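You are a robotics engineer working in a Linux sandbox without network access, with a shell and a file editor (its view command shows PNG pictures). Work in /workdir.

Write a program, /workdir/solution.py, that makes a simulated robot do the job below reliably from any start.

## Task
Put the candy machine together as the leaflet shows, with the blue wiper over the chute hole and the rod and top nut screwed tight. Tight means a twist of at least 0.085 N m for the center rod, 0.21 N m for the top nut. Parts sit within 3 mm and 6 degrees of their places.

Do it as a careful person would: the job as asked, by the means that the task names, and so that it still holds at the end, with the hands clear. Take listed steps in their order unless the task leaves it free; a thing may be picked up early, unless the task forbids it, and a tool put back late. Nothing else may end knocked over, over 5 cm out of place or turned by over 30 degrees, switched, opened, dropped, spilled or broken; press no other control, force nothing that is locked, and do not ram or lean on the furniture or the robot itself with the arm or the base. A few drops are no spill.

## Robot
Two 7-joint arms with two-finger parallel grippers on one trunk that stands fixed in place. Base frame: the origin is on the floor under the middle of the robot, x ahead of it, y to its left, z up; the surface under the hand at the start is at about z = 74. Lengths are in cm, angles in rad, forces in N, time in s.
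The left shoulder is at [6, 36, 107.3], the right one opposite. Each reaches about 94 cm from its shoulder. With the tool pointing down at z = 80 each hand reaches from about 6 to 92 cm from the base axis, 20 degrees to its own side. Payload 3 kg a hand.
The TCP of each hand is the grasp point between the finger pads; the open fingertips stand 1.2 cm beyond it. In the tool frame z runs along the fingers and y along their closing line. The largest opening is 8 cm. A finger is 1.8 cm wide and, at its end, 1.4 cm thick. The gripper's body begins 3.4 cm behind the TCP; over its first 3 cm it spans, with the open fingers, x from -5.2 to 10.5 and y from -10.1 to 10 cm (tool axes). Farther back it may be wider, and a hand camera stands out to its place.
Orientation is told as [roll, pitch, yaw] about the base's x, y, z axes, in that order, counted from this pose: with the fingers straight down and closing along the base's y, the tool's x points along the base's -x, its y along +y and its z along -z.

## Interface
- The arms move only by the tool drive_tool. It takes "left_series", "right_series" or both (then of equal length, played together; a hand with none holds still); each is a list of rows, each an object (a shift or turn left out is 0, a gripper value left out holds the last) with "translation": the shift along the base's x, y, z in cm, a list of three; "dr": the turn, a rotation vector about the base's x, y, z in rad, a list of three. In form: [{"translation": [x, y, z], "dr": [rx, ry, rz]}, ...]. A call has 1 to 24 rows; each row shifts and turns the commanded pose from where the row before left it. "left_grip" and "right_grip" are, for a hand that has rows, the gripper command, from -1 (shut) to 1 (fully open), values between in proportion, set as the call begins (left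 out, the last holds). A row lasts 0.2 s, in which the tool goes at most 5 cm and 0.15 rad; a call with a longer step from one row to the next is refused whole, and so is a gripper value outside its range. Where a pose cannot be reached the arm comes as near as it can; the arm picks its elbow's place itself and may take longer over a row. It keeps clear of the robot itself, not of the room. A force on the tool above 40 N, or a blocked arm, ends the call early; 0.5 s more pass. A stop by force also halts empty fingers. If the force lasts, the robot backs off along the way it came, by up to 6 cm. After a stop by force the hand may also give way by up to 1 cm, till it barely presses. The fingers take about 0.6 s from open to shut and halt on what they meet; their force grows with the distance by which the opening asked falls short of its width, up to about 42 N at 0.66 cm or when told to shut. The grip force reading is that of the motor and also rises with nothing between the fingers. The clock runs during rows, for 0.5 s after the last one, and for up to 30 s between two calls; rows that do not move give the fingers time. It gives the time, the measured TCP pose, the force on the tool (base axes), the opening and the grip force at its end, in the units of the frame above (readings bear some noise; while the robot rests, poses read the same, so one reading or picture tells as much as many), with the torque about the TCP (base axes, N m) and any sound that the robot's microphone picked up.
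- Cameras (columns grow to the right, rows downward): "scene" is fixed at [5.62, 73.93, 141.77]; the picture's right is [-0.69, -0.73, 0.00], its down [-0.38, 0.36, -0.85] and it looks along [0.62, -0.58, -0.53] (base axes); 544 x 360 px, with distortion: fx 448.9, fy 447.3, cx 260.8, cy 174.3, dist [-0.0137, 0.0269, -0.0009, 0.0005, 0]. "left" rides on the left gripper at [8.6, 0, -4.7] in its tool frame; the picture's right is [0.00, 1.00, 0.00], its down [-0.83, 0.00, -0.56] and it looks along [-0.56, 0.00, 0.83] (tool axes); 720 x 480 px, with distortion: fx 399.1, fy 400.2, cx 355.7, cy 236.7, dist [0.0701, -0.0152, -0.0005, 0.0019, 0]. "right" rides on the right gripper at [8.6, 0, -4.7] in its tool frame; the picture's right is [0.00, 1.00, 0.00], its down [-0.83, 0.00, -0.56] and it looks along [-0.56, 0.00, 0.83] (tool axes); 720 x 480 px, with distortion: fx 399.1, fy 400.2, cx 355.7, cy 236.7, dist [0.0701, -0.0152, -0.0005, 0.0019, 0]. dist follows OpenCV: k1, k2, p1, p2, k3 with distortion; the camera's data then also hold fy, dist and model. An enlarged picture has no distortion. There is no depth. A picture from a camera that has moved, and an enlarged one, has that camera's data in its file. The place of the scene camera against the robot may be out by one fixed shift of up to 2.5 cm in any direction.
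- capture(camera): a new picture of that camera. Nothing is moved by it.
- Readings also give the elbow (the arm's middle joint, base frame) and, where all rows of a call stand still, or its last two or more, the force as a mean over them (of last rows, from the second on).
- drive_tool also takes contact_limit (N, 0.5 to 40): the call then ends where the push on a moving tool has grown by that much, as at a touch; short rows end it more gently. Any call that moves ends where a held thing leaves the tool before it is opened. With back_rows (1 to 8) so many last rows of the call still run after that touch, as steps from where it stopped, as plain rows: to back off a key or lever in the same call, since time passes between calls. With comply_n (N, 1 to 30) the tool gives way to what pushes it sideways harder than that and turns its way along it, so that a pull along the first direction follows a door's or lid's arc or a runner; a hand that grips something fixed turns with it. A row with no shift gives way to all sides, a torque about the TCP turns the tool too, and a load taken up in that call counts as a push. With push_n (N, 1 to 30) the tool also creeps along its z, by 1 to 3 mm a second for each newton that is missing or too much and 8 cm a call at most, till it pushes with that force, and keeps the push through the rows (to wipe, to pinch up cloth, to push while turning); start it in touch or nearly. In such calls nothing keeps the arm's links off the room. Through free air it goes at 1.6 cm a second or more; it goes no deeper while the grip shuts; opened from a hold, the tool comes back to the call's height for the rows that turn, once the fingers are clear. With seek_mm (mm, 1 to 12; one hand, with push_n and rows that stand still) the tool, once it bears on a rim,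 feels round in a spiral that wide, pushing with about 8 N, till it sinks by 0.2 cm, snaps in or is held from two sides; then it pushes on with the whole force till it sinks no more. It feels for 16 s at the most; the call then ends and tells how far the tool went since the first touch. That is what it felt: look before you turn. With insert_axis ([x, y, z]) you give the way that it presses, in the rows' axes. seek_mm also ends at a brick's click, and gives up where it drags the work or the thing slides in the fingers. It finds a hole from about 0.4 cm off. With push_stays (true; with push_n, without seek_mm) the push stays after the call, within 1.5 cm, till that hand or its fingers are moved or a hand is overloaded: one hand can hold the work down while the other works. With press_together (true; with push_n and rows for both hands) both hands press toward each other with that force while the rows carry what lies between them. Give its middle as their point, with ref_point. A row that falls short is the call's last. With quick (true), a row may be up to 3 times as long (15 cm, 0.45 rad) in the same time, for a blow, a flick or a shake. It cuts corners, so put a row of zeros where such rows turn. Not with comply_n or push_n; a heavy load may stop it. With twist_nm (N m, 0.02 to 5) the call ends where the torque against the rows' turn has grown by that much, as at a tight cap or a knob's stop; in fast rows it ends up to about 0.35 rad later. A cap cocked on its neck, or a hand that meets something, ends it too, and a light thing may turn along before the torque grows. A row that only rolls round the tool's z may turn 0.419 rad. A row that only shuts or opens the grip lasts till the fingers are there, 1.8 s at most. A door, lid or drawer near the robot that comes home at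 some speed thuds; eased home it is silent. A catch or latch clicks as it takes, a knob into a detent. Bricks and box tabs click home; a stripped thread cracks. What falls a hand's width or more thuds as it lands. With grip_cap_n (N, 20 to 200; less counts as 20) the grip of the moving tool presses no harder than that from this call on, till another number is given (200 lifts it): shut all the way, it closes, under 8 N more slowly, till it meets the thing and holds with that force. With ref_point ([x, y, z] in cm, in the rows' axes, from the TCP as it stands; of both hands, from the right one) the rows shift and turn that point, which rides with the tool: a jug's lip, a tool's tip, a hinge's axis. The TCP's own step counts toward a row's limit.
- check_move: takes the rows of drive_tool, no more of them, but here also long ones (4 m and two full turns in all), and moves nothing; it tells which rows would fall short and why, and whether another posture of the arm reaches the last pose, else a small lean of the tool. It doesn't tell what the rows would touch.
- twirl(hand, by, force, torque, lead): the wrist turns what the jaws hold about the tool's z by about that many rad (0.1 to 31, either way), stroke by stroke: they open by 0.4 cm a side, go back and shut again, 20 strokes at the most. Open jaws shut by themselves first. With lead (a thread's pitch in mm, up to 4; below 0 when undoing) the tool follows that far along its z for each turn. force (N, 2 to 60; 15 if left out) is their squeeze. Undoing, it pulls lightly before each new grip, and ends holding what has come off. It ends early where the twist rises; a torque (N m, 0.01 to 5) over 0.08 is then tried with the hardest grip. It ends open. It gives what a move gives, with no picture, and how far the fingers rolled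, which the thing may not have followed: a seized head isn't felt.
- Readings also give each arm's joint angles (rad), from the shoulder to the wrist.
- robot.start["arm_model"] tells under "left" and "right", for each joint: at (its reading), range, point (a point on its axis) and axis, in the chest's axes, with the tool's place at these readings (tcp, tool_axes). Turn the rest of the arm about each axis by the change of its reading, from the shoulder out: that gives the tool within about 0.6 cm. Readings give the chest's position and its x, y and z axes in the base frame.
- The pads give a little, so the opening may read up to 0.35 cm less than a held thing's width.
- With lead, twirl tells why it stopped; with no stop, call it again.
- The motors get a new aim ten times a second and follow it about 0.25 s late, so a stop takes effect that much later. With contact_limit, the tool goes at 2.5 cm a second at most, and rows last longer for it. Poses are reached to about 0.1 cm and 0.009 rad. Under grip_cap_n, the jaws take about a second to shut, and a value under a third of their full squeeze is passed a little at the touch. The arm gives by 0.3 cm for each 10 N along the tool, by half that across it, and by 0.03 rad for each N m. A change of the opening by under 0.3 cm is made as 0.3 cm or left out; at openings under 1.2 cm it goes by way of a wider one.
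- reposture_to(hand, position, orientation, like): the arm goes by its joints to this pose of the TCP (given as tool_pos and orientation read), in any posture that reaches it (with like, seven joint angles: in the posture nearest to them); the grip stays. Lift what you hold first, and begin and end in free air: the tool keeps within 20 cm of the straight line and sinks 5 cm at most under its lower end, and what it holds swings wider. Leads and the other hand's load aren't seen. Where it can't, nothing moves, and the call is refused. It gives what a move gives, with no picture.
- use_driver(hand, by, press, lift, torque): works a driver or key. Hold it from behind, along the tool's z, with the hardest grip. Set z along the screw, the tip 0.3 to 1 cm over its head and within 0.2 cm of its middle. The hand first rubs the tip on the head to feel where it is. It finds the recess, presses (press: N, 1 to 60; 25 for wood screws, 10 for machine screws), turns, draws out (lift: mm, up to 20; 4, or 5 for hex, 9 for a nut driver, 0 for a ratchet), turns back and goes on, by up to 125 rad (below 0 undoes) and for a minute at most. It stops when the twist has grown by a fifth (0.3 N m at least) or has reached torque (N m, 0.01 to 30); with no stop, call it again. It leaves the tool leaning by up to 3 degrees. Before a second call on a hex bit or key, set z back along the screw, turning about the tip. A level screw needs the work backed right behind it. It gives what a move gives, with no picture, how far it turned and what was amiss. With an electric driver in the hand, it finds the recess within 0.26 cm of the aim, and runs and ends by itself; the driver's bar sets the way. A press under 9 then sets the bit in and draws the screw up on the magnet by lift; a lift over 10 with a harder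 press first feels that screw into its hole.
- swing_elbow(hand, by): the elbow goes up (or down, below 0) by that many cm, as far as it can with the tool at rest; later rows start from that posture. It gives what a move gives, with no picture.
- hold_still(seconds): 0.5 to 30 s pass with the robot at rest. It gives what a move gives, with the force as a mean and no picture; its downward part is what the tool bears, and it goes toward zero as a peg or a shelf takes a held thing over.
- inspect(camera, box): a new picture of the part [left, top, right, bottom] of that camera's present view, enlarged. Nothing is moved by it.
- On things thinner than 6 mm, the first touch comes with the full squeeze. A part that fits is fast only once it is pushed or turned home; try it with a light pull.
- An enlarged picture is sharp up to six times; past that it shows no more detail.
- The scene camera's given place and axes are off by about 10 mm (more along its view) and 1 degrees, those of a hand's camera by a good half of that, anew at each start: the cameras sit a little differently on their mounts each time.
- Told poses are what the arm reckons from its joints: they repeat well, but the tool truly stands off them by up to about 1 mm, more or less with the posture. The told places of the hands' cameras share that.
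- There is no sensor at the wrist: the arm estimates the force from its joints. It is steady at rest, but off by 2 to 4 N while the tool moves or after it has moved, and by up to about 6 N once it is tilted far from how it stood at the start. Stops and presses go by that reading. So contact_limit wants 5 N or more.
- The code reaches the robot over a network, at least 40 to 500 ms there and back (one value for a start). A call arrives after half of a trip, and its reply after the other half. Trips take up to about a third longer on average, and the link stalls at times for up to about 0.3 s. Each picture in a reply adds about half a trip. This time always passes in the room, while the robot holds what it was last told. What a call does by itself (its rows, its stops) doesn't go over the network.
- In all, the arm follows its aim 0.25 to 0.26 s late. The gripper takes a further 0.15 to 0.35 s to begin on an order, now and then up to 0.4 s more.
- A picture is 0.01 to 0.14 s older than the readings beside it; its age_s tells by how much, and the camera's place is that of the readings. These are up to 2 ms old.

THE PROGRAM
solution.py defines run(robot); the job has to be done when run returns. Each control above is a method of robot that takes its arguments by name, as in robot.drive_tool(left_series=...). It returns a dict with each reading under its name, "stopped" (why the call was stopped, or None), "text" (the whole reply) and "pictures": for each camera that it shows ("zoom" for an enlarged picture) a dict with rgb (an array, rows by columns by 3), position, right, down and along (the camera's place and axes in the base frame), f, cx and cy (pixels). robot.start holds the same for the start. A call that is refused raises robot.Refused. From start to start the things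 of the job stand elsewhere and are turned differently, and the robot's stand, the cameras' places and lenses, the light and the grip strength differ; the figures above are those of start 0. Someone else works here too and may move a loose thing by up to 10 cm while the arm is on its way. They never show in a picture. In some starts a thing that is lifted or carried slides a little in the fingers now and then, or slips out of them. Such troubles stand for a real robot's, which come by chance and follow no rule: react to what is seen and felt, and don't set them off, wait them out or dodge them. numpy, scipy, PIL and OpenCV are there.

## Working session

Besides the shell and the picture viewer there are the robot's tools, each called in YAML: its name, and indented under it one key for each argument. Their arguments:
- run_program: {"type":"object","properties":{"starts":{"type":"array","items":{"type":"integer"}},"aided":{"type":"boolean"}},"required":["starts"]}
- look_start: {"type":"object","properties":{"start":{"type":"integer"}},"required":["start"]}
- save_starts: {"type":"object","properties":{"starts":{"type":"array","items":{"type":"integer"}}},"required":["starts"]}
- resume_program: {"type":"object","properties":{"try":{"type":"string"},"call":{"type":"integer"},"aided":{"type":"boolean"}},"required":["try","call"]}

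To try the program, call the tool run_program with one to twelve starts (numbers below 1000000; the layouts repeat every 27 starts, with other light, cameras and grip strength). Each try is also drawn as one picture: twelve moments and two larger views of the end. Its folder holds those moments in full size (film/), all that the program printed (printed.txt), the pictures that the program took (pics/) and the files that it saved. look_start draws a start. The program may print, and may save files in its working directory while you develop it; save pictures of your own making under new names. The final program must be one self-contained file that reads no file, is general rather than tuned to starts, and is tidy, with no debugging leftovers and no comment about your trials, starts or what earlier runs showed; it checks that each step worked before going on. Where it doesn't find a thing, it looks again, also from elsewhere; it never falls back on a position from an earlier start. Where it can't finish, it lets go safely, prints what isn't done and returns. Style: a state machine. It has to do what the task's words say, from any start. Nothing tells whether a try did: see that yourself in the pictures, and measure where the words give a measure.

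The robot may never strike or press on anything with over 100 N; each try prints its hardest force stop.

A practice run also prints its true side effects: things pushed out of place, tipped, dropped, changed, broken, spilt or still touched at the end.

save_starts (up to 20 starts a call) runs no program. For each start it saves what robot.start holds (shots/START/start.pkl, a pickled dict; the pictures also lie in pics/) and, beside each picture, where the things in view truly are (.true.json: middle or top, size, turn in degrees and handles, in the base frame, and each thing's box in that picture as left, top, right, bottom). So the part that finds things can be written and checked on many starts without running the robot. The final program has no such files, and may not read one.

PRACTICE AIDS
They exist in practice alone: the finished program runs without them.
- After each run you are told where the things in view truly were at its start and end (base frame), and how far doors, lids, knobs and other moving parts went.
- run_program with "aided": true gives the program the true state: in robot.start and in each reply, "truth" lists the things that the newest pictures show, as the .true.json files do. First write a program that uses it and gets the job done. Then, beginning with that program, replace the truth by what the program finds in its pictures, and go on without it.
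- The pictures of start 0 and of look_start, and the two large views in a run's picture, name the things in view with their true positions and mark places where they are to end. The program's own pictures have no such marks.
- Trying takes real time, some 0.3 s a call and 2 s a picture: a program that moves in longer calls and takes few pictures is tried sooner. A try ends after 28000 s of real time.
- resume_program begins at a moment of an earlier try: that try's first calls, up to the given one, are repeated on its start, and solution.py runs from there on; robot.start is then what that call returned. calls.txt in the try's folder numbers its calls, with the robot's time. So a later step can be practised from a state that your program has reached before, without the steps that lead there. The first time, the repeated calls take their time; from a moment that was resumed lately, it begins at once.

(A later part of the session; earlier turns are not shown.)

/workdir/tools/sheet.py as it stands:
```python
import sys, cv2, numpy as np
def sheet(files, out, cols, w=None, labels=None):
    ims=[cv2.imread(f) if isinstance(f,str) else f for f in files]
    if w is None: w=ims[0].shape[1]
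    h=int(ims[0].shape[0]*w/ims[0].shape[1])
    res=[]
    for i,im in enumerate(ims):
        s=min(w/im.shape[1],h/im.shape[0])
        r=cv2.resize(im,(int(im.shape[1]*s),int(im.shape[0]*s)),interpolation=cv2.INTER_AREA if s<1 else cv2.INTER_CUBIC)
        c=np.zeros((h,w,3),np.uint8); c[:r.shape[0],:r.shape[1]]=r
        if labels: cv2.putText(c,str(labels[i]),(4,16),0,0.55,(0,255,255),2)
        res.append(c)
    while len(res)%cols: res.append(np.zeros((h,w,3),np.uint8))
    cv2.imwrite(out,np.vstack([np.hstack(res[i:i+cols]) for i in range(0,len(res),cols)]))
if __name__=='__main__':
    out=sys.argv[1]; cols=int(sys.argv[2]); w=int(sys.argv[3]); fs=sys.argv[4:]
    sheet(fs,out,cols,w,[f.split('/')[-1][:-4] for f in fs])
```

run_program:
  starts: [0,11,4]

```text
start 0: the program ran to its end; ended at 54 s after 56 calls; force stops 0; side effects: none; picture: runs/006_start0/film.png
truly, at the start (base frame, cm): drive gear middle [59.2, -18.5, 76.3], turned -175.0 degrees; portion wheel middle [67.2, -5.4, 76.1], turned 81.0 degrees; wiper middle [67.3, -31.2, 75.8], turned -75.0 degrees; globe middle [73.5, 50.7, 80.5], turned 146.0 degrees; globe lid middle [73.6, 23.8, 75.7], turned 106.0 degrees; catch dish middle [60.3, 25.9, 75.9], turned -144.0 degrees; center rod middle [74.1, -28.4, 80.3], turned 2.0 degrees; top nut middle [80.1, 0.3, 75.1], turned 89.0 degrees; wheel board middle [68.6, -17.6, 75.1], turned -88.0 degrees; candy machine base middle [70.8, 10.2, 80.5], turned -90.0 degrees; candy machine handle middle [74.0, 3.4, 78.1], turned to -720.0 degrees (shut -720.0, open 720.0); globe board middle [67.5, 38.5, 74.4], turned -92.0 degrees
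truly, at the end (base frame, cm): drive gear middle [59.2, -18.5, 76.3], turned -175.0 degrees; portion wheel middle [67.2, -5.4, 76.1], turned 81.0 degrees; wiper middle [67.3, -31.2, 75.8], turned -75.0 degrees; globe middle [73.5, 50.7, 80.5], turned 146.0 degrees; globe lid middle [73.6, 23.8, 75.7], turned 106.0 degrees; catch dish middle [60.3, 25.9, 75.9], turned -144.0 degrees; center rod middle [74.1, -28.4, 80.3], turned 2.0 degrees; top nut middle [80.1, 0.3, 75.1], turned 89.0 degrees; candy machine base middle [70.8, 10.2, 80.5], turned -90.0 degrees; candy machine handle middle [74.0, 3.4, 78.1], turned to -720.0 degrees (shut -720.0, open 720.0); candy machine leaflet middle [93.8, 14.1, 87.3], turned -91.0 degrees; wheel board middle [68.6, -17.6, 75.1], turned -88.0 degrees; globe board middle [67.5, 38.5, 74.4], turned -92.0 degrees
truly, parts that move: candy machine handle turns from -720 (shut) to 720 (open) degrees: -720 at the start, -720 to -720 on the way, -720 at the end
[0, 0, 0] [72.04, 11.92, 100.03] [72.05, 11.92, 100.04] [0.0, -0.002, -0.003] [0.0, -0.002, -0.003] [0.7, 0.0, 1.4] [-0.01, -0.08, 0.04] 
[0.05, 0, 0] [72.09, 11.99, 100.02] [72.09, 11.99, 100.01] [0.0, -0.002, -0.003] [0.0, -0.002, -0.003] [0.7, -0.2, 1.3] [0.02, -0.08, 0.03] 
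[0.05, 0, 0] [72.12, 11.94, 100.01] [72.13, 11.96, 100.04] [0.0, -0.002, -0.003] [0.0, -0.002, -0.003] [0.7, -0.4, 1.2] [-0.03, -0.11, 0.01] 
[0.05, 0, 0] [72.13, 11.96, 100.04] [72.13, 11.96, 100.04] [0.0, -0.002, -0.003] [0.0, -0.002, -0.003] [0.7, -0.3, 1.0] [-0.04, -0.12, 0.0] 
[-0.05, 0, 0] [72.13, 11.96, 100.04] [72.13, 11.96, 100.04] [0.0, -0.002, -0.003] [0.0, -0.002, -0.003] [0.7, -0.3, 1.2] [-0.04, -0.11, 0.0] 
[-0.05, 0, 0] [72.13, 11.96, 100.04] [72.13, 11.96, 100.04] [0.0, -0.002, -0.003] [0.0, -0.002, -0.003] [0.6, -0.2, 1.1] [-0.04, -0.12, 0.0] 
[0, 0.05, 0] [72.06, 12.02, 100.04] [72.06, 12.02, 100.03] [0.0, -0.002, -0.003] [0.0, -0.002, -0.003] [1.1, -0.2, 1.2] [-0.02, -0.08, 0.07] 
[0, 0.05, 0] [72.06, 12.02, 100.04] [72.06, 12.02, 100.03] [0.0, -0.002, -0.003] [0.0, -0.002, -0.003] [1.0, -0.2, 1.1] [-0.02, -0.08, 0.06] 
[0, -0.05, 0] [72.06, 12.02, 100.04] [72.06, 12.02, 100.03] [0.0, -0.002, -0.003] [0.0, -0.002, -0.003] [1.2, -0.4, 1.2] [0.0, -0.07, 0.07] 
[0, -0.05, 0] [72.13, 11.95, 100.03] [72.13, 11.95, 100.03] [0.0, -0.002, -0.003] [0.0, -0.002, -0.003] [0.5, -0.1, 1.1] [-0.06, -0.09, 0.05] 
[0, 0, -1] [72.17, 11.96, 99.03] [72.16, 11.96, 99.04] [0.0, -0.002, -0.003] [0.0, -0.002, -0.003] [2.0, 0.0, 2.9] [-0.04, 0.1, 0.18] [ 8.551 -0.036 -4.667][-0.564 -0.     0.826]
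[0, 0, -1] [72.1, 12.0, 98.05] [72.1, 11.98, 98.03] [0.0, -0.002, -0.003] [0.0, -0.002, -0.003] [1.5, 1.3, 0.8] [-0.03, 0.03, 0.05] [ 8.591 -0.016 -4.707][-0.564  0.     0.826]
[0, 0, 1] [72.06, 12.0, 99.03] [72.06, 11.99, 99.04] [0.0, -0.002, -0.003] [0.0, -0.002, -0.003] [1.3, 1.5, -0.9] [-0.08, -0.06, 0.01] [ 8.561 -0.016 -4.697][-0.563 -0.     0.826]
[0.3, 0, 0] [72.38, 12.0, 99.03] [72.37, 11.99, 99.06] [0.0, -0.002, -0.003] [0.0, -0.002, -0.003] [-0.1, 1.3, -0.3] [-0.1, -0.2, 0.08] 
[-0.3, 0, 0] [72.13, 11.9, 99.04] [72.09, 11.94, 99.05] [0.0, -0.002, -0.003] [0.0, -0.002, -0.003] [2.0, 1.4, -0.2] [-0.06, 0.03, 0.1]

start 11: the program ran to its end; ended at 58 s after 56 calls; force stops 0; side effects: none; picture: runs/006_start11/film.png
truly, at the start (base frame, cm): drive gear middle [78.0, -18.7, 76.0], turned -59.0 degrees; portion wheel middle [60.9, -13.2, 76.1], turned -11.0 degrees; wiper middle [58.6, -30.4, 75.6], turned -168.0 degrees; globe middle [61.6, 40.8, 80.5], turned -152.0 degrees; globe lid middle [79.7, 28.0, 75.6], turned -108.0 degrees; catch dish middle [71.3, 27.5, 75.9], turned -97.0 degrees; center rod middle [70.8, -26.7, 80.3], turned -7.0 degrees; top nut middle [69.6, -3.9, 76.0], turned -65.0 degrees; candy machine base middle [70.8, 10.2, 80.5], turned -90.0 degrees; candy machine handle middle [74.0, 3.4, 78.1], turned to -720.0 degrees (shut -720.0, open 720.0); candy machine leaflet middle [94.6, 10.1, 87.3], turned -90.0 degrees; globe board middle [69.4, 36.9, 74.4], turned -91.0 degrees; wheel board middle [67.1, -15.2, 75.1], turned -97.0 degrees
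truly, at the end (base frame, cm): drive gear middle [78.0, -18.7, 76.0], turned -59.0 degrees; portion wheel middle [60.9, -13.2, 76.1], turned -11.0 degrees; wiper middle [58.6, -30.4, 75.6], turned -168.0 degrees; globe middle [61.6, 40.8, 80.5], turned -152.0 degrees; globe lid middle [79.7, 28.0, 75.6], turned -108.0 degrees; catch dish middle [71.3, 27.5, 75.9], turned -97.0 degrees; center rod middle [70.8, -26.7, 80.3], turned -7.0 degrees; top nut middle [69.6, -3.9, 76.0], turned -65.0 degrees; candy machine base middle [70.8, 10.2, 80.5], turned -90.0 degrees; candy machine handle middle [74.0, 3.4, 78.1], turned to -720.0 degrees (shut -720.0, open 720.0); candy machine leaflet middle [94.6, 10.1, 87.3], turned -90.0 degrees; wheel board middle [67.1, -15.2, 75.1], turned -97.0 degrees; globe board middle [69.4, 36.9, 74.4], turned -91.0 degrees
truly, parts that move: candy machine handle turns from -720 (shut) to 720 (open) degrees: -720 at the start, -720 to -720 on the way, -720 at the end
[0, 0, 0] [72.06, 12.01, 99.98] [72.06, 12.02, 99.98] [-0.002, 0.007, 0.006] [-0.002, 0.007, 0.006] [0.2, -1.4, -0.8] [0.1, 0.16, 0.03] 
[0.05, 0, 0] [72.06, 12.02, 99.98] [72.06, 12.02, 99.98] [-0.002, 0.007, 0.006] [-0.002, 0.007, 0.006] [0.2, -1.5, -0.8] [0.11, 0.16, 0.03] 
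[0.05, 0, 0] [72.13, 12.08, 99.94] [72.13, 12.08, 99.95] [-0.002, 0.007, 0.006] [-0.002, 0.007, 0.006] [-0.4, -0.8, -0.5] [0.02, 0.08, 0.03] 
[0.05, 0, 0] [72.17, 12.0, 99.99] [72.17, 12.0, 100.0] [-0.002, 0.007, 0.006] [-0.002, 0.007, 0.006] [-0.8, -0.3, 0.0] [-0.06, 0.09, 0.04] 
[-0.05, 0, 0] [72.17, 12.0, 100.0] [72.17, 12.0, 99.99] [-0.002, 0.007, 0.006] [-0.002, 0.007, 0.006] [-0.8, -0.4, 0.0] [-0.05, 0.08, 0.03] 
[-0.05, 0, 0] [72.04, 11.99, 99.99] [72.03, 11.99, 99.98] [-0.002, 0.007, 0.006] [-0.002, 0.007, 0.006] [-0.9, 0.7, 0.9] [-0.19, 0.05, 0.04] 
[0, 0.05, 0] [72.11, 12.09, 99.99] [72.11, 12.09, 99.99] [-0.002, 0.007, 0.006] [-0.002, 0.007, 0.006] [-1.0, 0.2, 0.0] [-0.1, -0.01, -0.01] 
[0, 0.05, 0] [72.11, 12.09, 99.99] [72.11, 12.09, 99.99] [-0.002, 0.007, 0.006] [-0.002, 0.007, 0.006] [-1.0, 0.3, 0.0] [-0.12, 0.0, 0.0] 
[0, -0.05, 0] [72.11, 12.09, 99.99] [72.11, 12.09, 99.99] [-0.002, 0.007, 0.006] [-0.002, 0.007, 0.006] [-1.0, 0.3, 0.0] [-0.1, 0.0, 0.0] 
[0, -0.05, 0] [72.11, 12.09, 99.99] [72.11, 12.09, 99.99] [-0.002, 0.007, 0.006] [-0.002, 0.007, 0.006] [-1.0, 0.2, 0.0] [-0.1, -0.03, 0.0] 
[0, 0, -1] [72.04, 12.01, 99.04] [72.06, 12.05, 99.0] [-0.002, 0.007, 0.006] [-0.002, 0.007, 0.006] [0.2, 0.3, 2.5] [-0.09, 0.13, 0.11] [ 8.554 -0.058 -4.7  ][-0.562 -0.     0.827]
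[0, 0, -1] [72.04, 12.03, 97.93] [72.06, 12.02, 97.97] [-0.002, 0.007, 0.006] [-0.002, 0.007, 0.006] [-1.0, -1.5, 1.4] [0.08, -0.03, 0.1] [ 8.553 -0.018 -4.71 ][-0.563 -0.     0.827]
[0, 0, 1] [72.09, 12.03, 99.02] [72.08, 12.03, 99.0] [-0.002, 0.007, 0.006] [-0.002, 0.007, 0.006] [0.2, -1.7, -1.4] [0.18, -0.03, 0.08] [ 8.563 -0.018 -4.69 ][-0.562 -0.     0.827]
[0.3, 0, 0] [72.35, 12.03, 98.99] [72.36, 12.03, 99.01] [-0.002, 0.007, 0.006] [-0.002, 0.007, 0.006] [-0.8, -1.0, -0.6] [0.15, -0.09, 0.02] 
[-0.3, 0, 0] [72.15, 12.02, 99.01] [72.07, 11.96, 98.99] [-0.002, 0.007, 0.006] [-0.002, 0.007, 0.006] [-0.1, -2.4, 0.6] [0.11, -0.08, -0.12]

start 4: the program ran to its end; ended at 55 s after 56 calls; force stops 0; side effects: none; picture: runs/006_start4/film.png
truly, at the start (base frame, cm): drive gear middle [78.2, -3.8, 76.1], turned 24.0 degrees; portion wheel middle [75.2, -18.9, 76.1], turned -20.0 degrees; wiper middle [62.8, -31.8, 75.8], turned -101.0 degrees; globe middle [81.1, 47.4, 80.4], turned -37.0 degrees; globe lid middle [74.5, 22.8, 75.7], turned 155.0 degrees; catch dish middle [58.1, 36.8, 75.7], turned -107.0 degrees; center rod middle [76.2, -28.1, 80.3], turned 9.0 degrees; top nut middle [61.4, -10.9, 76.0], turned -37.0 degrees; candy machine base middle [70.8, 10.2, 80.5], turned -90.0 degrees; candy machine handle middle [74.0, 3.4, 78.1], turned to -720.0 degrees (shut -720.0, open 720.0); wheel board middle [69.6, -18.0, 75.1], turned -81.0 degrees; globe board middle [69.1, 38.4, 74.4], turned -96.0 degrees; candy machine leaflet middle [93.7, -0.5, 87.3], turned -90.0 degrees
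truly, at the end (base frame, cm): drive gear middle [78.2, -3.8, 76.1], turned 24.0 degrees; portion wheel middle [75.2, -18.9, 76.1], turned -20.0 degrees; wiper middle [62.8, -31.8, 75.8], turned -101.0 degrees; globe middle [81.1, 47.4, 80.4], turned -37.0 degrees; globe lid middle [74.5, 22.8, 75.7], turned 155.0 degrees; catch dish middle [58.1, 36.8, 75.7], turned -107.0 degrees; center rod middle [76.2, -28.1, 80.3], turned 9.0 degrees; top nut middle [61.4, -10.9, 76.0], turned -37.0 degrees; candy machine base middle [70.8, 10.2, 80.5], turned -90.0 degrees; candy machine handle middle [74.0, 3.4, 78.1], turned to -720.0 degrees (shut -720.0, open 720.0); candy machine leaflet middle [93.7, -0.5, 87.3], turned -90.0 degrees; wheel board middle [69.6, -18.0, 75.1], turned -81.0 degrees; globe board middle [69.1, 38.4, 74.4], turned -96.0 degrees
truly, parts that move: candy machine handle turns from -720 (shut) to 720 (open) degrees: -720 at the start, -720 to -720 on the way, -720 at the end
[0, 0, 0] [72.02, 11.99, 100.0] [72.02, 11.99, 100.0] [-0.004, 0.003, -0.004] [-0.004, 0.003, -0.004] [-0.4, 0.3, -1.7] [0.02, 0.17, -0.2] 
[0.05, 0, 0] [72.11, 12.05, 99.97] [72.11, 12.04, 99.97] [-0.004, 0.003, -0.004] [-0.004, 0.003, -0.004] [0.4, 0.2, -2.9] [0.09, 0.28, -0.16] 
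[0.05, 0, 0] [72.11, 12.04, 99.97] [72.11, 12.04, 99.97] [-0.004, 0.003, -0.004] [-0.004, 0.003, -0.004] [0.5, 0.4, -2.8] [0.07, 0.3, -0.16] 
[0.05, 0, 0] [72.23, 12.01, 99.98] [72.24, 12.01, 99.98] [-0.004, 0.003, -0.004] [-0.004, 0.003, -0.004] [2.4, 0.6, -3.3] [-0.05, 0.46, -0.27] 
[-0.05, 0, 0] [72.16, 11.95, 99.97] [72.16, 11.95, 99.97] [-0.004, 0.003, -0.004] [-0.004, 0.003, -0.004] [-0.6, 1.2, -2.1] [-0.08, 0.1, -0.13] 
[-0.05, 0, 0] [72.09, 12.04, 99.98] [72.09, 12.03, 99.98] [-0.004, 0.003, -0.004] [-0.004, 0.003, -0.004] [-0.2, 0.5, -2.4] [-0.14, 0.03, 0.02] 
[0, 0.05, 0] [72.09, 12.04, 99.98] [72.09, 12.03, 99.98] [-0.004, 0.003, -0.004] [-0.004, 0.003, -0.004] [-0.1, 0.5, -2.4] [-0.15, 0.05, 0.01] 
[0, 0.05, 0] [72.09, 12.04, 99.98] [72.09, 12.03, 99.98] [-0.004, 0.003, -0.004] [-0.004, 0.003, -0.004] [-0.1, 0.6, -2.6] [-0.16, 0.04, 0.02] 
[0, -0.05, 0] [72.09, 12.04, 99.98] [72.09, 12.03, 99.98] [-0.004, 0.003, -0.004] [-0.004, 0.003, -0.004] [-0.2, 0.5, -2.4] [-0.14, 0.03, 0.0] 
[0, -0.05, 0] [72.09, 12.04, 99.98] [72.09, 12.03, 99.98] [-0.004, 0.003, -0.004] [-0.004, 0.003, -0.004] [-0.2, 0.3, -2.4] [-0.13, 0.04, 0.0] 
[0, 0, -1] [72.12, 12.03, 99.01] [72.12, 12.03, 99.01] [-0.004, 0.003, -0.004] [-0.004, 0.003, -0.004] [0.8, -0.9, -2.8] [0.03, 0.31, -0.17] [ 8.564 -0.033 -4.664][-0.561 -0.     0.828]
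[0, 0, -1] [72.11, 12.03, 97.99] [72.12, 12.03, 98.02] [-0.004, 0.003, -0.004] [-0.004, 0.003, -0.004] [0.4, -0.7, -0.7] [0.02, 0.24, -0.13] [ 8.574 -0.013 -4.684][-0.561 -0.     0.828]
[0, 0, 1] [72.1, 12.06, 99.01] [72.09, 12.06, 98.99] [-0.004, 0.003, -0.004] [-0.004, 0.003, -0.004] [-1.1, 0.0, -1.7] [0.01, -0.02, -0.16] [ 8.534 -0.063 -4.684][-0.561 -0.     0.828]
[0.3, 0, 0] [72.38, 11.98, 98.97] [72.38, 11.98, 98.99] [-0.004, 0.003, -0.004] [-0.004, 0.003, -0.004] [0.5, -0.9, -1.1] [0.05, 0.06, -0.16] 
[-0.3, 0, 0] [72.11, 12.04, 99.01] [72.1, 12.04, 99.0] [-0.004, 0.003, -0.004] [-0.004, 0.003, -0.004] [1.7, 1.0, -1.2] [0.03, 0.26, -0.1]
```

```bash
cd /workdir/runs/006_start0; python3 - <<'EOF'
import sys; sys.path.insert(0,'/workdir/tools')
from sheet import sheet
import cv2, numpy as np, pickle
fs=['f_left_1_0','f_left_1_1','f_left_0_0','f_left_-0.7_0']
ims=[(255*(cv2.imread(f+'.png')/255.)**0.6).astype(np.uint8) for f in fs]
sheet(ims,'/tmp/a.png',2,720,fs)
for f in fs:
    p=pickle.load(open(f+'.pkl','rb')); print(p['f'],p['cx'],p['cy'],p['width'],p['position'],p['along'],p['reading']['left_orientation'],p['reading']['left_tool_pos'])
EOF
```

```text
1403.8 978.7 -351.9 8.01 [ 51.17  25.04 109.01] [ 2.936e-01  6.000e-04 -9.560e-01] [0.0, 0.3, 0.002] [57.97, 25.06, 101.96]
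1402.2 -281.7 -349.5 8.01 [ 51.17  25.04 109.01] [ 2.936e-01  6.000e-04 -9.560e-01] [0.0, 0.3, 0.002] [57.97, 25.06, 101.96]
908.3 351.2 -62.1 3.99 [ 51.17  25.04 109.01] [ 2.936e-01  6.000e-04 -9.560e-01] [0.0, 0.3, 0.002] [57.97, 25.05, 101.96]
1381.0 346.0 -345.2 1.19 [ 51.17  25.04 109.01] [ 2.936e-01  6.000e-04 -9.560e-01] [0.0, 0.3, 0.002] [57.97, 25.05, 101.96]
```

View /tmp/a.png

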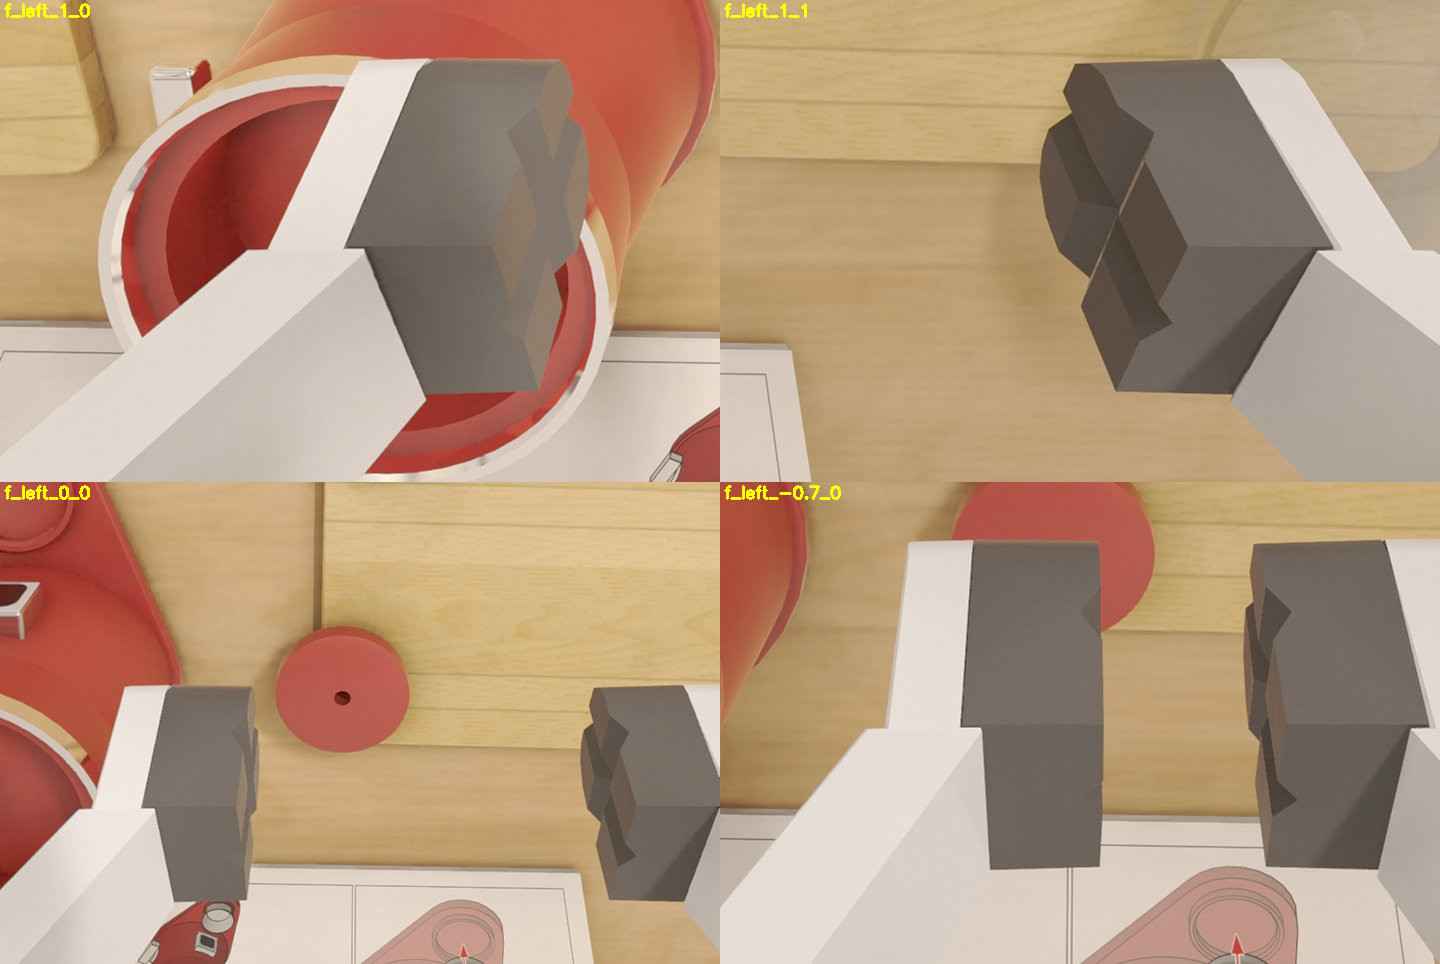

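```bash
cd /workdir
mkdir -p src; cat > src/a_geometry.py <<'EOF'
"""Assembles the candy machine of the leaflet with a two-armed robot.

Every part is found by fitting a model of its edges to hand camera pictures. The
same fit tells how a part sits in the fingers and whether it ended in its place.
Lengths are in cm and angles in rad; a pose is a 4 x 4 matrix.
"""
import itertools
from collections import namedtuple

import cv2
import numpy as np
from scipy.optimize import least_squares
from scipy.spatial.transform import Rotation

UP = np.array([0.0, 0.0, 1.0])
rad = np.radians
norm = np.linalg.norm
inverse = np.linalg.inv


# ---------------------------------------------------------------- geometry

def unit(v):
    return v / np.maximum(norm(v, axis=-1, keepdims=True), 1e-9)


def turn(vector):
    return Rotation.from_rotvec(vector).as_matrix()


def turn_of(matrix):
    return Rotation.from_matrix(matrix[..., :3, :3]).as_rotvec()


def turn_onto(a, b):
    """The shortest rotation that takes direction a to direction b."""
    axis = np.cross(a, b)
    return turn(unit(axis) * np.arctan2(norm(axis), np.dot(a, b)))


def pose(position=(0, 0, 0), rotation=np.eye(3)):
    T = np.eye(4)
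    T[:3, :3], T[:3, 3] = rotation, position
    return T


def spin(angle):
    return pose(rotation=turn(UP * angle))


def lift(height):
    return pose(UP * height)


def apply(T, points):
    return np.asarray(points, float) @ T[:3, :3].T + T[:3, 3]


def heading(angle):
    return np.array([np.cos(angle), np.sin(angle), 0.0])


def bearing(v):
    return np.arctan2(v[1], v[0])


def wrap(angle, period=2 * np.pi):
    return (angle + period / 2) % period - period / 2


def angle_between(a, b):
    return np.arctan2(norm(np.cross(a, b)), np.dot(a, b))


def lean_of(T):
    """The angle of a pose's z axis from straight up."""
    return angle_between(T[:3, 2], UP)


def polygon(radius, corners, phase=0.0, centre=(0, 0)):
    a = phase + np.arange(corners) * 2 * np.pi / corners
    return np.c_[np.cos(a), np.sin(a)] * radius + centre


def box(x0, x1, y0, y1):
    return np.array([[x0, y0], [x1, y0], [x1, y1], [x0, y1]], float)


# ---------------------------------------------------------------- shapes

class Region:
    """A filled polygon that answers quickly whether points lie in it."""
    CELL = 0.02

    def __init__(self, outline):
        outline = np.asarray(outline, float)
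        self.corner = outline.min(0) - 3 * self.CELL
        cells = (outline - self.corner) / self.CELL
        self.grid = np.zeros(cells.max(0).astype(int)[::-1] + 4, np.uint8)
        cv2.fillPoly(self.grid, [np.round(cells).astype(np.int32)], 1)

    def holds(self, a, b):
        rows, columns = self.grid.shape
        i = np.clip((b - self.corner[1]) / self.CELL + 0.5, 0, rows - 1).astype(int)
        j = np.clip((a - self.corner[0]) / self.CELL + 0.5, 0, columns - 1).astype(int)
        return self.grid[i, j] > 0


class Shape:
    """A solid round its z axis, with prisms added or cut, and the edges that it shows."""

    def __init__(self, radius, height, profile=None, spacing=0.2):
        self.radius, self.height, self.spacing = radius, height, spacing
        self.middle = UP * height / 2
        self.lathe = None if profile is None else Region(profile)
        self.prisms = []
        self.points, self.tangents = np.zeros((0, 3)), np.zeros((0, 3))
        self.flanks = np.zeros((0, 4))

    def prism(self, outline, z0, z1, solid=True):
        self.prisms.append((Region(outline), z0, z1, solid))

    def _edge(self, points, tangents):
        self.points = np.r_[self.points, points]
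        self.tangents = np.r_[self.tangents, tangents]

    def _steps(self, length):
        count = max(1, int(round(length / self.spacing)))
        return (np.arange(count)[:, None] + 0.5) / count

    def line(self, a, b):
        a, b = np.array(a, float), np.array(b, float)
        points = a + self._steps(norm(b - a)) * (b - a)
        self._edge(points, np.tile(unit(b - a), (len(points), 1)))

    def outline(self, corners, z):
        for a, b in zip(corners, np.roll(corners, -1, 0)):
            self.line([*a, z], [*b, z])

    def uprights(self, corners, z0, z1):
        for a in corners:
            self.line([*a, z0], [*a, z1])

    def rim(self, r, z, centre=(0, 0), span=(-np.pi, np.pi)):
        a = span[0] + self._steps(r * (span[1] - span[0]))[:, 0] * (span[1] - span[0])
        c, s = np.cos(a), np.sin(a)
        self._edge(np.c_[centre[0] + r * c, centre[1] + r * s, z + 0 * a], np.c_[-s, c, 0 * a])

    def flank(self, *profile):
        """A round wall, whose outline in a picture depends on the viewpoint."""
        for a, b in itertools.pairwise(np.array(profile, float)):
            points = a + self._steps(norm(b - a)) * (b - a)
            self.flanks = np.r_[self.flanks, np.c_[points, np.tile(unit(b - a), (len(points), 1))]]

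    def edges(self, eye):
        """Points and directions of all edges and outlines as seen from eye."""
        r, z, dr, dz = self.flanks.T
        cosine = (dz * r - dr * (z - eye[2])) / (dz * np.hypot(*eye[:2]) + 1e-9)
        points, tangents = [self.points], [self.tangents]
        seen = abs(cosine) < 0.98
        for side in (1, -1):
            a = bearing(eye) + side * np.arccos(cosine[seen])
            c, s = np.cos(a), np.sin(a)
            points.append(np.c_[r[seen] * c, r[seen] * s, z[seen]])
            tangents.append(np.c_[dr[seen] * c, dr[seen] * s, dz[seen]])
        points, tangents = np.concatenate(points), np.concatenate(tangents)
        return points, tangents, np.arange(len(points)) >= len(self.points)

    def holds(self, points):
        x, y, z = np.moveaxis(points, -1, 0)
        inside = self.lathe.holds(np.hypot(x, y), z) if self.lathe else np.zeros(z.shape, bool)
        for region, z0, z1, solid in self.prisms:
            inside[(z > z0) & (z < z1) & region.holds(x, y)] = solid
        return inside

    def hides(self, points, eye, start=0.0):
        """Whether the solid lies between the points and the eye (all in its own frame)."""
        rays = unit(eye - points)
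        bound = np.hypot(self.radius, self.height / 2)
        closest = ((self.middle - points) * rays).sum(1)
        near = np.maximum(closest - bound, start)
        far = np.maximum(np.minimum(closest + bound, norm(eye - points, axis=1)), near)
        depth = near[:, None] + (far - near)[:, None] * np.linspace(0, 1, 90)
        return self.holds(points[:, None] + depth[..., None] * rays[:, None]).any(1)


EOF
cat > src/c_vision.py <<'EOF'
# ---------------------------------------------------------------- fitting shapes to pictures

Fit = namedtuple('Fit', 'pose support')
Sight = namedtuple('Sight', 'points tangents')


class View:
    """A picture without distortion, its camera's pose, and what may stand in the way."""
    DIRECTIONS = 8

    def __init__(self, picture, camera, screens=()):
        rgb = picture['rgb']
        self.f, self.centre = picture['f'], np.array([picture['cx'], picture['cy']])
        if 'dist' in picture:
            lens = np.array([[self.f, 0, picture['cx']], [0, picture['fy'], picture['cy']], [0, 0, 1]])
            ideal = lens.copy()
            ideal[1, 1] = self.f
            rgb = cv2.undistort(rgb, lens, np.array(picture['dist']), None, ideal)
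        self.rgb = rgb
        self.size = np.array(rgb.shape[1::-1])
        self.camera, self.eye = camera, camera[:3, 3]
        self.screens = list(screens)
        self._blurred, self._fields = {}, {}

    def project(self, points):
        local = (points - self.eye) @ self.camera[:3, :3]
        return self.f * local[..., :2] / np.maximum(local[..., 2:], 0.5) + self.centre

    def rays(self, pixels):
        xy = (np.asarray(pixels, float) - self.centre) / self.f
        return unit(np.concatenate([xy, np.ones_like(xy[..., :1])], -1) @ self.camera[:3, :3].T)

    def at_height(self, pixels, z):
        rays = self.rays(pixels)
        return self.eye + rays * (z - self.eye[2]) / np.minimum(rays[..., 2:], -1e-3)

    def scale(self, point):
        """Pixels per cm at a point."""
        return self.f / max((point - self.eye) @ self.camera[:3, 2], 2.0)

    def contains(self, pixels, margin=4):
        return ((pixels > margin) & (pixels < self.size - 1 - margin)).all(-1)

    def blurred(self, sigma):
        """The picture on a tone scale that favours dark areas, and its gradient noise."""
        step = max(0, round(2 * np.log2(sigma / 0.8)))
        if step not in self._blurred:
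            tones = np.log(self.rgb.astype(np.float32) + 24)
            tones = cv2.GaussianBlur(tones, (0, 0), 0.8 * 2 ** (step / 2))
            noise = np.median(norm(tones[1::3, ::3][:100] - tones[::3, ::3][:100], axis=-1))
            self._blurred[step] = tones, noise + 2e-4
        return self._blurred[step]

    def edge_field(self, slack):
        """For each direction and place, how clear an edge lies within slack pixels."""
        step = max(0, round(np.log2(slack / 1.5)))
        if step not in self._fields:
            shrink = 2 ** max(0, step - 1)
            tones, noise = self.blurred(max(1.1, 0.5 * shrink))
            gx, gy = (cv2.Sobel(tones, cv2.CV_32F, *d) / 8 for d in ((1, 0), (0, 1)))
            xx, yy, xy = (gx * gx).sum(-1), (gy * gy).sum(-1), (gx * gy).sum(-1)
            layers = []
            for a in np.arange(self.DIRECTIONS) * np.pi / self.DIRECTIONS:
                c, s = np.cos(a), np.sin(a)
                across = np.sqrt(abs(s * s * xx + c * c * yy - 2 * c * s * xy))
                along = np.sqrt(abs(c * c * xx + s * s * yy + 2 * c * s * xy))
                edge = np.maximum(across - 1.2 * along - noise, 0).astype(np.float32)
                edge = cv2.dilate(edge / (edge + 5 * noise), np.ones((shrink + 1,) * 2, np.uint8))
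                edge = cv2.GaussianBlur(edge[::shrink, ::shrink], (0, 0), 1.2 if step else 0.7)
                layers.append(edge - 0.5 * cv2.blur(edge, (15, 15)))
            self._fields[step] = np.stack(layers), shrink
        return self._fields[step]

    def sight(self, shape, T):
        """The edge points of a shape at pose T that this view should show."""
        eye = apply(inverse(T), self.eye)
        points, tangents, smooth = shape.edges(eye)
        world = apply(T, points)
        seen = self.contains(self.project(world))
        seen &= norm(np.cross(unit(points - eye), tangents), axis=1) > 0.25
        outward = unit(points * [1, 1, 0]) * np.where(smooth, 0.06, 0.0)[:, None]
        seen[seen] = ~shape.hides((points + outward)[seen], eye, 0.12)
        for other, place in self.screens:
            into = inverse(place)
            seen[seen] = ~other.hides(apply(into, world[seen]), apply(into, self.eye), 0.05)
        return Sight(points[seen], tangents[seen])

    def edges_near(self, pixels, normals, reach):
        """Offsets and strengths of the three best edges across each point."""
        step = max(0.5, reach / 9)
        tones, noise = self.blurred(max(0.8, 0.9 * step))
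        offsets = np.arange(-11, 12) * step
        tangents = normals[:, ::-1] * [1, -1]
        lines = []
        for side in (-1.5, 0, 1.5):
            at = pixels[:, None] + offsets[:, None] * normals[:, None] + side * max(step, 1) * tangents[:, None]
            lines.append(cv2.remap(tones, at.astype(np.float32), None, cv2.INTER_CUBIC, None, cv2.BORDER_REPLICATE))
        mean = sum(lines) / 3
        slope = norm(mean[:, 2:] - mean[:, :-2], axis=-1) / (2 * step)
        sideways = norm(lines[2] - lines[0], axis=-1)[:, 2:-2] / (3 * max(step, 1))
        before, here, after = slope[:, :-2], slope[:, 1:-1], slope[:, 2:]
        peak = (here > before) & (here >= after) & (here > 1.8 * noise) & (sideways < 0.6 * here)
        place = offsets[2:-2] + step * 0.5 * (before - after) / np.minimum(before - 2 * here + after, -1e-9)
        strength = np.where(peak, here / (here + 8 * noise), 0)
        best = np.argsort(-strength, 1)[:, :3]
        return np.take_along_axis(place, best, 1), np.take_along_axis(strength, best, 1)


def picture_normals(view, points, tangents):
    pixels = view.project(points)
    return pixels, unit(view.project(points + 0.01 * tangents) - pixels)[:, ::-1] * [1, -1]


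def nudged(T, steps, pivot):
    """Poses moved by steps (shift, then rotation vector) about a point of their own."""
    T = np.broadcast_to(T, steps.shape[:-1] + (4, 4))
    moved = T.copy()
    moved[..., :3, :3] = turn(steps[..., 3:]) @ T[..., :3, :3]
    moved[..., :3, 3] += steps[..., :3] + (T[..., :3, :3] - moved[..., :3, :3]) @ pivot
    return moved


def support(shape, T, views, tolerance=0.04):
    """The share of the edges that should show at this pose and do."""
    found = []
    for view in views:
        sight = view.sight(shape, T)
        if len(sight.points):
            pixels, normals = picture_normals(view, apply(T, sight.points), sight.tangents @ T[:3, :3].T)
            limit = max(1.0, tolerance * view.scale(apply(T, shape.middle)))
            offsets, strengths = view.edges_near(pixels, normals, 3 * limit)
            found.append((np.minimum(2.5 * strengths, 1) * np.exp(-0.5 * (offsets / limit) ** 2)).max(1))
    return float(np.concatenate(found).sum() / (sum(map(len, found)) + 8)) if found else 0.0


def refine(shape, T, views, reaches=(0.3, 0.15, 0.08), spread=(2, 2, 2, 1, 1, 1), anchor=None):
    """Moves a pose till its edges lie on those in the views.

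    spread tells how far each shift and turn may plausibly stray from the anchor pose.
    """
    anchor = T if anchor is None else anchor
    stiffness = 1 / np.maximum(spread, 1e-4)
    for reach in reaches:
        matches = []
        for view in views:
            sight = view.sight(shape, T)
            if len(sight.points):
                pixels, normals = picture_normals(view, apply(T, sight.points), sight.tangents @ T[:3, :3].T)
                span = max(3.0, reach * view.scale(apply(T, shape.middle)))
                matches.append((view, sight.points, pixels, normals, span, *view.edges_near(pixels, normals, span)))
        for width in (0.7, 0.5, 0.35, 0.25, 0.18):
            pivot = apply(T, shape.middle)
            rows = [np.diag(stiffness)]
            errors = [stiffness * np.r_[apply(anchor, shape.middle) - pivot, turn_of(anchor @ inverse(T))]]
            for view, points, pixels, normals, span, offsets, strengths in matches:
                world = apply(T, points)
                now = view.project(world)
                gaps = offsets - ((now - pixels) * normals).sum(1, keepdims=True)
                weights = strengths / (1 + (gaps / (width * span)) ** 2) ** 2
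                pick = np.arange(len(gaps)), weights.argmax(1)
                weight = np.sqrt(weights[pick]) / (width * span)
                slope = np.stack([((view.project(world + 1e-3 * d) - now) * normals).sum(1) for d in np.eye(3)], 1) / 1e-3
                rows.append(np.c_[slope, np.cross(world - pivot, slope)] * weight[:, None])
                errors.append(gaps[pick] * weight)
            step = np.linalg.lstsq(np.concatenate(rows), np.concatenate(errors), rcond=None)[0]
            T = nudged(T, step, shape.middle)
    return Fit(T, support(shape, T, views))


def likeness(shape, poses, sights, slack):
    """A quick, blurred measure of edge support for many poses at once."""
    total, count = np.zeros(len(poses)), 8
    for view, sight in sights:
        field, shrink = view.edge_field(slack * view.scale(apply(poses[0], shape.middle)))
        keep = np.linspace(0, len(sight.points) - 1, min(len(sight.points), 130)).astype(int)
        rotations = poses[:, :3, :3].transpose(0, 2, 1)
        world = sight.points[keep] @ rotations + poses[:, None, :3, 3]
        pixels = view.project(world)
        ahead = view.project(world + 0.02 * sight.tangents[keep] @ rotations) - pixels
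        layer = np.round(np.arctan2(ahead[..., 1], ahead[..., 0]) * len(field) / np.pi).astype(int) % len(field)
        u, v = np.moveaxis(np.clip(np.round(pixels / shrink), 0, np.array(field.shape[:0:-1]) - 1).astype(int), -1, 0)
        total += (field[layer, v, u] * view.contains(pixels)).sum(1)
        count += len(keep)
    return total / count


def search(shape, guess, views, spread, samples=2500, keep=3):
    """The best fit within about the given spread (shifts, turns) of a guessed pose."""
    chance = np.random.default_rng(0)
    spread = np.array(spread, float)
    steps = chance.uniform(-1, 1, (samples, 6)) * spread
    steps[0] = 0
    poses = nudged(guess, steps * [1, 1, 1, 1, 1, 0], shape.middle)
    poses[:, :3, :3] = poses[:, :3, :3] @ turn(steps[:, 5:] * UP * np.sign(guess[2, 2] + 1e-9))
    sights = [(view, view.sight(shape, guess)) for view in views]
    lever = np.array([1, 1, 1] + [1 / shape.radius] * 3)
    for slack in (0.35, 0.2, 0.1):
        leaders = distinct(shape, poses, likeness(shape, poses, sights, slack), 12, 1.5 * slack)
        steps = chance.normal(size=(len(leaders), 90, 6)) * np.minimum(0.6 * slack * lever, spread / 2)
        steps[:, 0] = 0
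        poses = nudged(np.repeat(leaders, 90, 0), steps.reshape(-1, 6), shape.middle)
    leaders = distinct(shape, poses, likeness(shape, poses, sights, 0.08), keep, 0.25)
    return max((refine(shape, T, views, spread=spread, anchor=T) for T in leaders), key=lambda fit: fit.support)


def distinct(shape, poses, scores, count, apart):
    """The best poses that differ from one another by more than apart (cm, at the rim)."""
    marks = (poses[:, :3] @ np.array([[0, 0, shape.radius], [0, 0, 0], [0, shape.height, 0], [1, 1, 1]]))
    marks[:, :, 2] *= shape.keyed
    chosen, scores = [], scores.copy()
    while len(chosen) < count and np.isfinite(scores.max()):
        chosen.append(scores.argmax())
        scores[norm(marks - marks[chosen[-1]], axis=1).max(1) < apart] = -np.inf
    return poses[chosen]


EOF
sed -i 's/    def __init__(self, radius, height, profile=None, spacing=0.2):/    def __init__(self, radius, height, profile=None, spacing=0.2, keyed=False):/; s/        self.radius, self.height, self.spacing = radius, height, spacing/        self.radius, self.height, self.spacing, self.keyed = radius, height, spacing, keyed/' src/a_geometry.py
cat > tools/dev.py <<'EOF'
import glob, pickle, sys, time
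sys.path.insert(0,'/workdir/tools')
for _f in sorted(glob.glob('/workdir/src/*.py')): exec(compile(open(_f).read(),_f,'exec'))
from sheet import sheet
np.set_printoptions(precision=3,suppress=True,linewidth=200)
def load(f): return pickle.load(open(f,'rb'))
def draw(view,items,gamma=0.7):
    im=(255*(view.rgb[:,:,::-1]/255.)**gamma).astype(np.uint8).copy()
    for k,(shape,T) in enumerate(items):
        for u,v in view.project(apply(T,view.sight(shape,T).points)): cv2.circle(im,(int(u*16),int(v*16)),22,[(0,255,0),(255,0,255),(255,255,0),(0,255,255)][k%4],-1,cv2.LINE_AA,4)
    return im
def shapefit(make,p0,groups,reaches=(0.3,0.15,0.08,0.05,0.04),fixed=(),slack=(0.1,0.002),poseprior=(1,1,1,1,1,1),verbose=True):
    """groups: list of [T, [views], (extra args)]; each view gets its own small slack"""
    names=[k for k in p0 if k not in fixed]; p=dict(p0)
    Ts=[g[0].copy() for g in groups]; V=[(gi,v) for gi,g in enumerate(groups) for v in g[1]]
    D=[np.zeros(6) for _ in V]
    from scipy.spatial import cKDTree
    for reach in reaches:
        mk=lambda q,v:(make(q,v.width) if hasattr(v,'width') and make.__code__.co_argcount>1 else make(q))
        M=[]; cache={}
        for vi,(gi,v) in enumerate(V):
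            key=getattr(v,'width',0) if make.__code__.co_argcount>1 else 0
            if key not in cache: cache[key]=(mk(p,v),[mk({**p,k:p[k]+1e-4},v) for k in names])
            sh,ds=cache[key]
            T=nudged(Ts[gi],D[vi],sh.middle); s=v.sight(sh,T)
            if not len(s.points): continue
            eye=apply(inverse(T),v.eye); allp=sh.edges(eye)[0]; idx=cKDTree(allp).query(s.points)[1]
            dP=[]
            for d in ds:
                q=d.edges(eye)[0]
                dP.append((q[idx]-allp[idx])/1e-4 if len(q)==len(allp) else (q[cKDTree(q).query(s.points)[1]]-s.points)/1e-4*0)
            W=apply(T,s.points); px,n=picture_normals(v,W,s.tangents@T[:3,:3].T)
            span=max(3,reach*v.scale(apply(T,sh.middle))); off,st=v.edges_near(px,n,span)
            sl=np.stack([((v.project(W+1e-3*d)-px)*n).sum(1) for d in np.eye(3)],1)/1e-3
            Jp=np.c_[sl,np.cross(W-apply(T,sh.middle),sl)]
            J=np.zeros((len(W),len(names)+6*len(Ts)+6*len(V)))
            for i in range(len(names)): J[:,i]=(dP[i]@T[:3,:3].T*sl).sum(1)
            o=len(names); J[:,o+6*gi:o+6*gi+6]=Jp; o+=6*len(Ts); J[:,o+6*vi:o+6*vi+6]=Jp
            M.append((J,off,st,span))
        x=np.zeros(M[0][0].shape[1])
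        pr=np.r_[np.full(len(names),1/0.3),np.tile(1/np.array(poseprior,float),len(Ts)),np.tile(np.r_[[1/slack[0]]*3,[1/slack[1]]*3]*3,len(V))]
        x0=np.r_[np.zeros(len(x)-6*len(V)),-np.concatenate(D)]
        for w in (0.7,0.5,0.35,0.25,0.18,0.18):
            A=[np.diag(pr)];b=[pr*x0]
            for J,off,st,span in M:
                g=off-(J@x)[:,None]; ww=st/(1+(g/(w*span))**2)**2; k=np.arange(len(g)),ww.argmax(1); ww=np.sqrt(ww[k])/(w*span)
                A.append(J*ww[:,None]); b.append(off[k]*ww)
            A=np.concatenate(A); x=np.linalg.lstsq(A,np.concatenate(b),rcond=None)[0]
        for i,k in enumerate(names): p[k]+=x[i]
        o=len(names)
        for gi in range(len(Ts)): Ts[gi]=nudged(Ts[gi],x[o+6*gi:o+6*gi+6],sh.middle)
        o+=6*len(Ts)
        for vi in range(len(V)): D[vi]=D[vi]+x[o+6*vi:o+6*vi+6]
    sd=np.sqrt(np.diag(np.linalg.inv(A.T@A)))
    if verbose: print(' '.join(f'{k}={p[k]:.3f}({sd[i]:.3f})' for i,k in enumerate(names)))
    return p,Ts,[(v,mk(p,v),nudged(Ts[gi],D[vi],sh.middle)) for vi,(gi,v) in enumerate(V)],np.array(D)
a_=np.arctan2(0.5628,0.8266)
MOUNT0=pose([8.56,0,-4.69],np.array([[0,-np.cos(a_),-np.sin(a_)],[1,0,0],[0,-np.sin(a_),np.cos(a_)]]))
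EOF
cat > tools/fing.py <<'EOF'
from dev import *
def fingers(p,w):
    s=Shape(6,0.6,spacing=0.05,keyed=True)
    for k in (1,-1):
        y=lambda d:k*(w/2+d)
        s.line([p['a'],y(p['b0']),p['zb']+0.1],[p['a'],y(p['b1']),0.9])
        s.line([p['a'],y(0.08),p['zb']],[p['a'],y(0.68),p['zb']])
        s.line([-p['a'],y(0.08),p['zb']],[-p['a'],y(0.62),p['zb']])
        s.line([p['tx'],y(0.08),p['tz']],[p['tx'],y(0.68),p['tz']])
        s.line([0.7,y(p['c0']),p['zb']],[-0.7,y(p['c1']),p['zb']])
        s.line([-0.3,y(p['e']),p['zb']],[-0.8,y(p['e']),p['zb']])
    return s
p0=dict(a=0.875,zb=-0.55,b0=0.76,b1=0.76,tx=0.84,tz=1.05,c0=0.68,c1=0.68,e=0.0)
if __name__=='__main__':
    groups=[]
    for st in (0,11,4):
        for h in ('left','right'):
            vs=[]
            for f in sorted(glob.glob(f'/workdir/runs/006_start{st}/f_{h}_*.pkl')):
                q=load(f); v=View(q,MOUNT0); v.width=q['width']; vs.append(v)
            t=time.time(); fit=search(fingers(p0,vs[0].width),np.eye(4),[vs[1]],[1,1,1,.02,.02,.02]); print(st,h,fit.pose[:3,3],turn_of(fit.pose),fit.support,time.time()-t)
            groups.append([fit.pose,vs])
    p,Ts,res,D=shapefit(fingers,p0,groups,fixed=('zb','tx'),slack=(0.003,0.0001),reaches=(0.15,0.08,0.04,0.02,0.02))
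    for T in Ts: 
        M=inverse(MOUNT0)@inverse(T)@MOUNT0; print(T[:3,3],turn_of(T),'cam',M[:3,3],turn_of(M)*1000)
    print([round(support(s,T,[v],0.01),2) for v,s,T in res])
    sheet([draw(v,[(s,T)]) for v,s,T in res[8:12]],'/tmp/a.png',2,720)
    pickle.dump((p,Ts),open('/tmp/fing.pkl','wb'))
EOF
cd tools; python3 fing.py
```

```text
0 left [ 0.965  0.56  -0.422] [-0.028 -0.056 -0.015] 0.5438220383457651 0.3570563793182373
0 right [0.972 0.54  0.419] [ 0.021 -0.    -0.031] 0.4990559998191284 0.3625624179840088
11 left [ 0.77  -0.192 -0.268] [0.009 0.017 0.005] 0.5156384737899036 0.38180088996887207
11 right [ 1.11   0.87  -0.545] [-0.024 -0.021  0.006] 0.5085109481202471 0.3909463882446289
4 left [-0.25  -1.114  1.57 ] [ 0.04 -0.01 -0.01] 0.5358993688720475 0.38243937492370605
4 right [ 0.488  0.635 -0.131] [ 0.013 -0.034 -0.034] 0.6000963672231084 0.3837473392486572
a=0.733(0.003) b0=0.750(0.002) b1=0.743(0.003) tz=0.902(0.002) c0=0.629(0.003) c1=0.775(0.002) e=0.007(0.002)
[ 1.055  0.619 -0.196] [-0.007  0.001 -0.039] cam [-0.295  0.744  0.746] [ -0.619 -27.656  28.322]
[1.242 0.466 0.314] [-0.075 -0.16  -0.136] cam [0.891 2.573 0.06 ] [ 159.831 -138.787   70.496]
[ 1.047 -0.214 -0.296] [ 0.002  0.012 -0.025] cam [0.398 0.611 0.884] [-12.152 -12.751  22.152]
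[ 1.656  0.899 -0.851] [-0.154 -0.097 -0.134] cam [0.646 1.592 1.298] [  97.229 -202.421   23.776]
[-0.151 -1.081  1.412] [ 0.038 -0.176 -0.011] cam [ 0.912  2.505 -1.78 ] [176.19   25.188  30.974]
[ 0.735  0.649 -0.165] [ 0.018  0.001 -0.026] cam [-0.525  0.49   0.552] [-0.748  0.04  31.608]
[0.2, 0.18, 0.18, 0.15, 0.24, 0.14, 0.15, 0.1, 0.14, 0.11, 0.13, 0.37, 0.29, 0.16, 0.14, 0.0, 0.2, 0.05, 0.17, 0.13, 0.22, 0.04, 0.45, 0.18]
```

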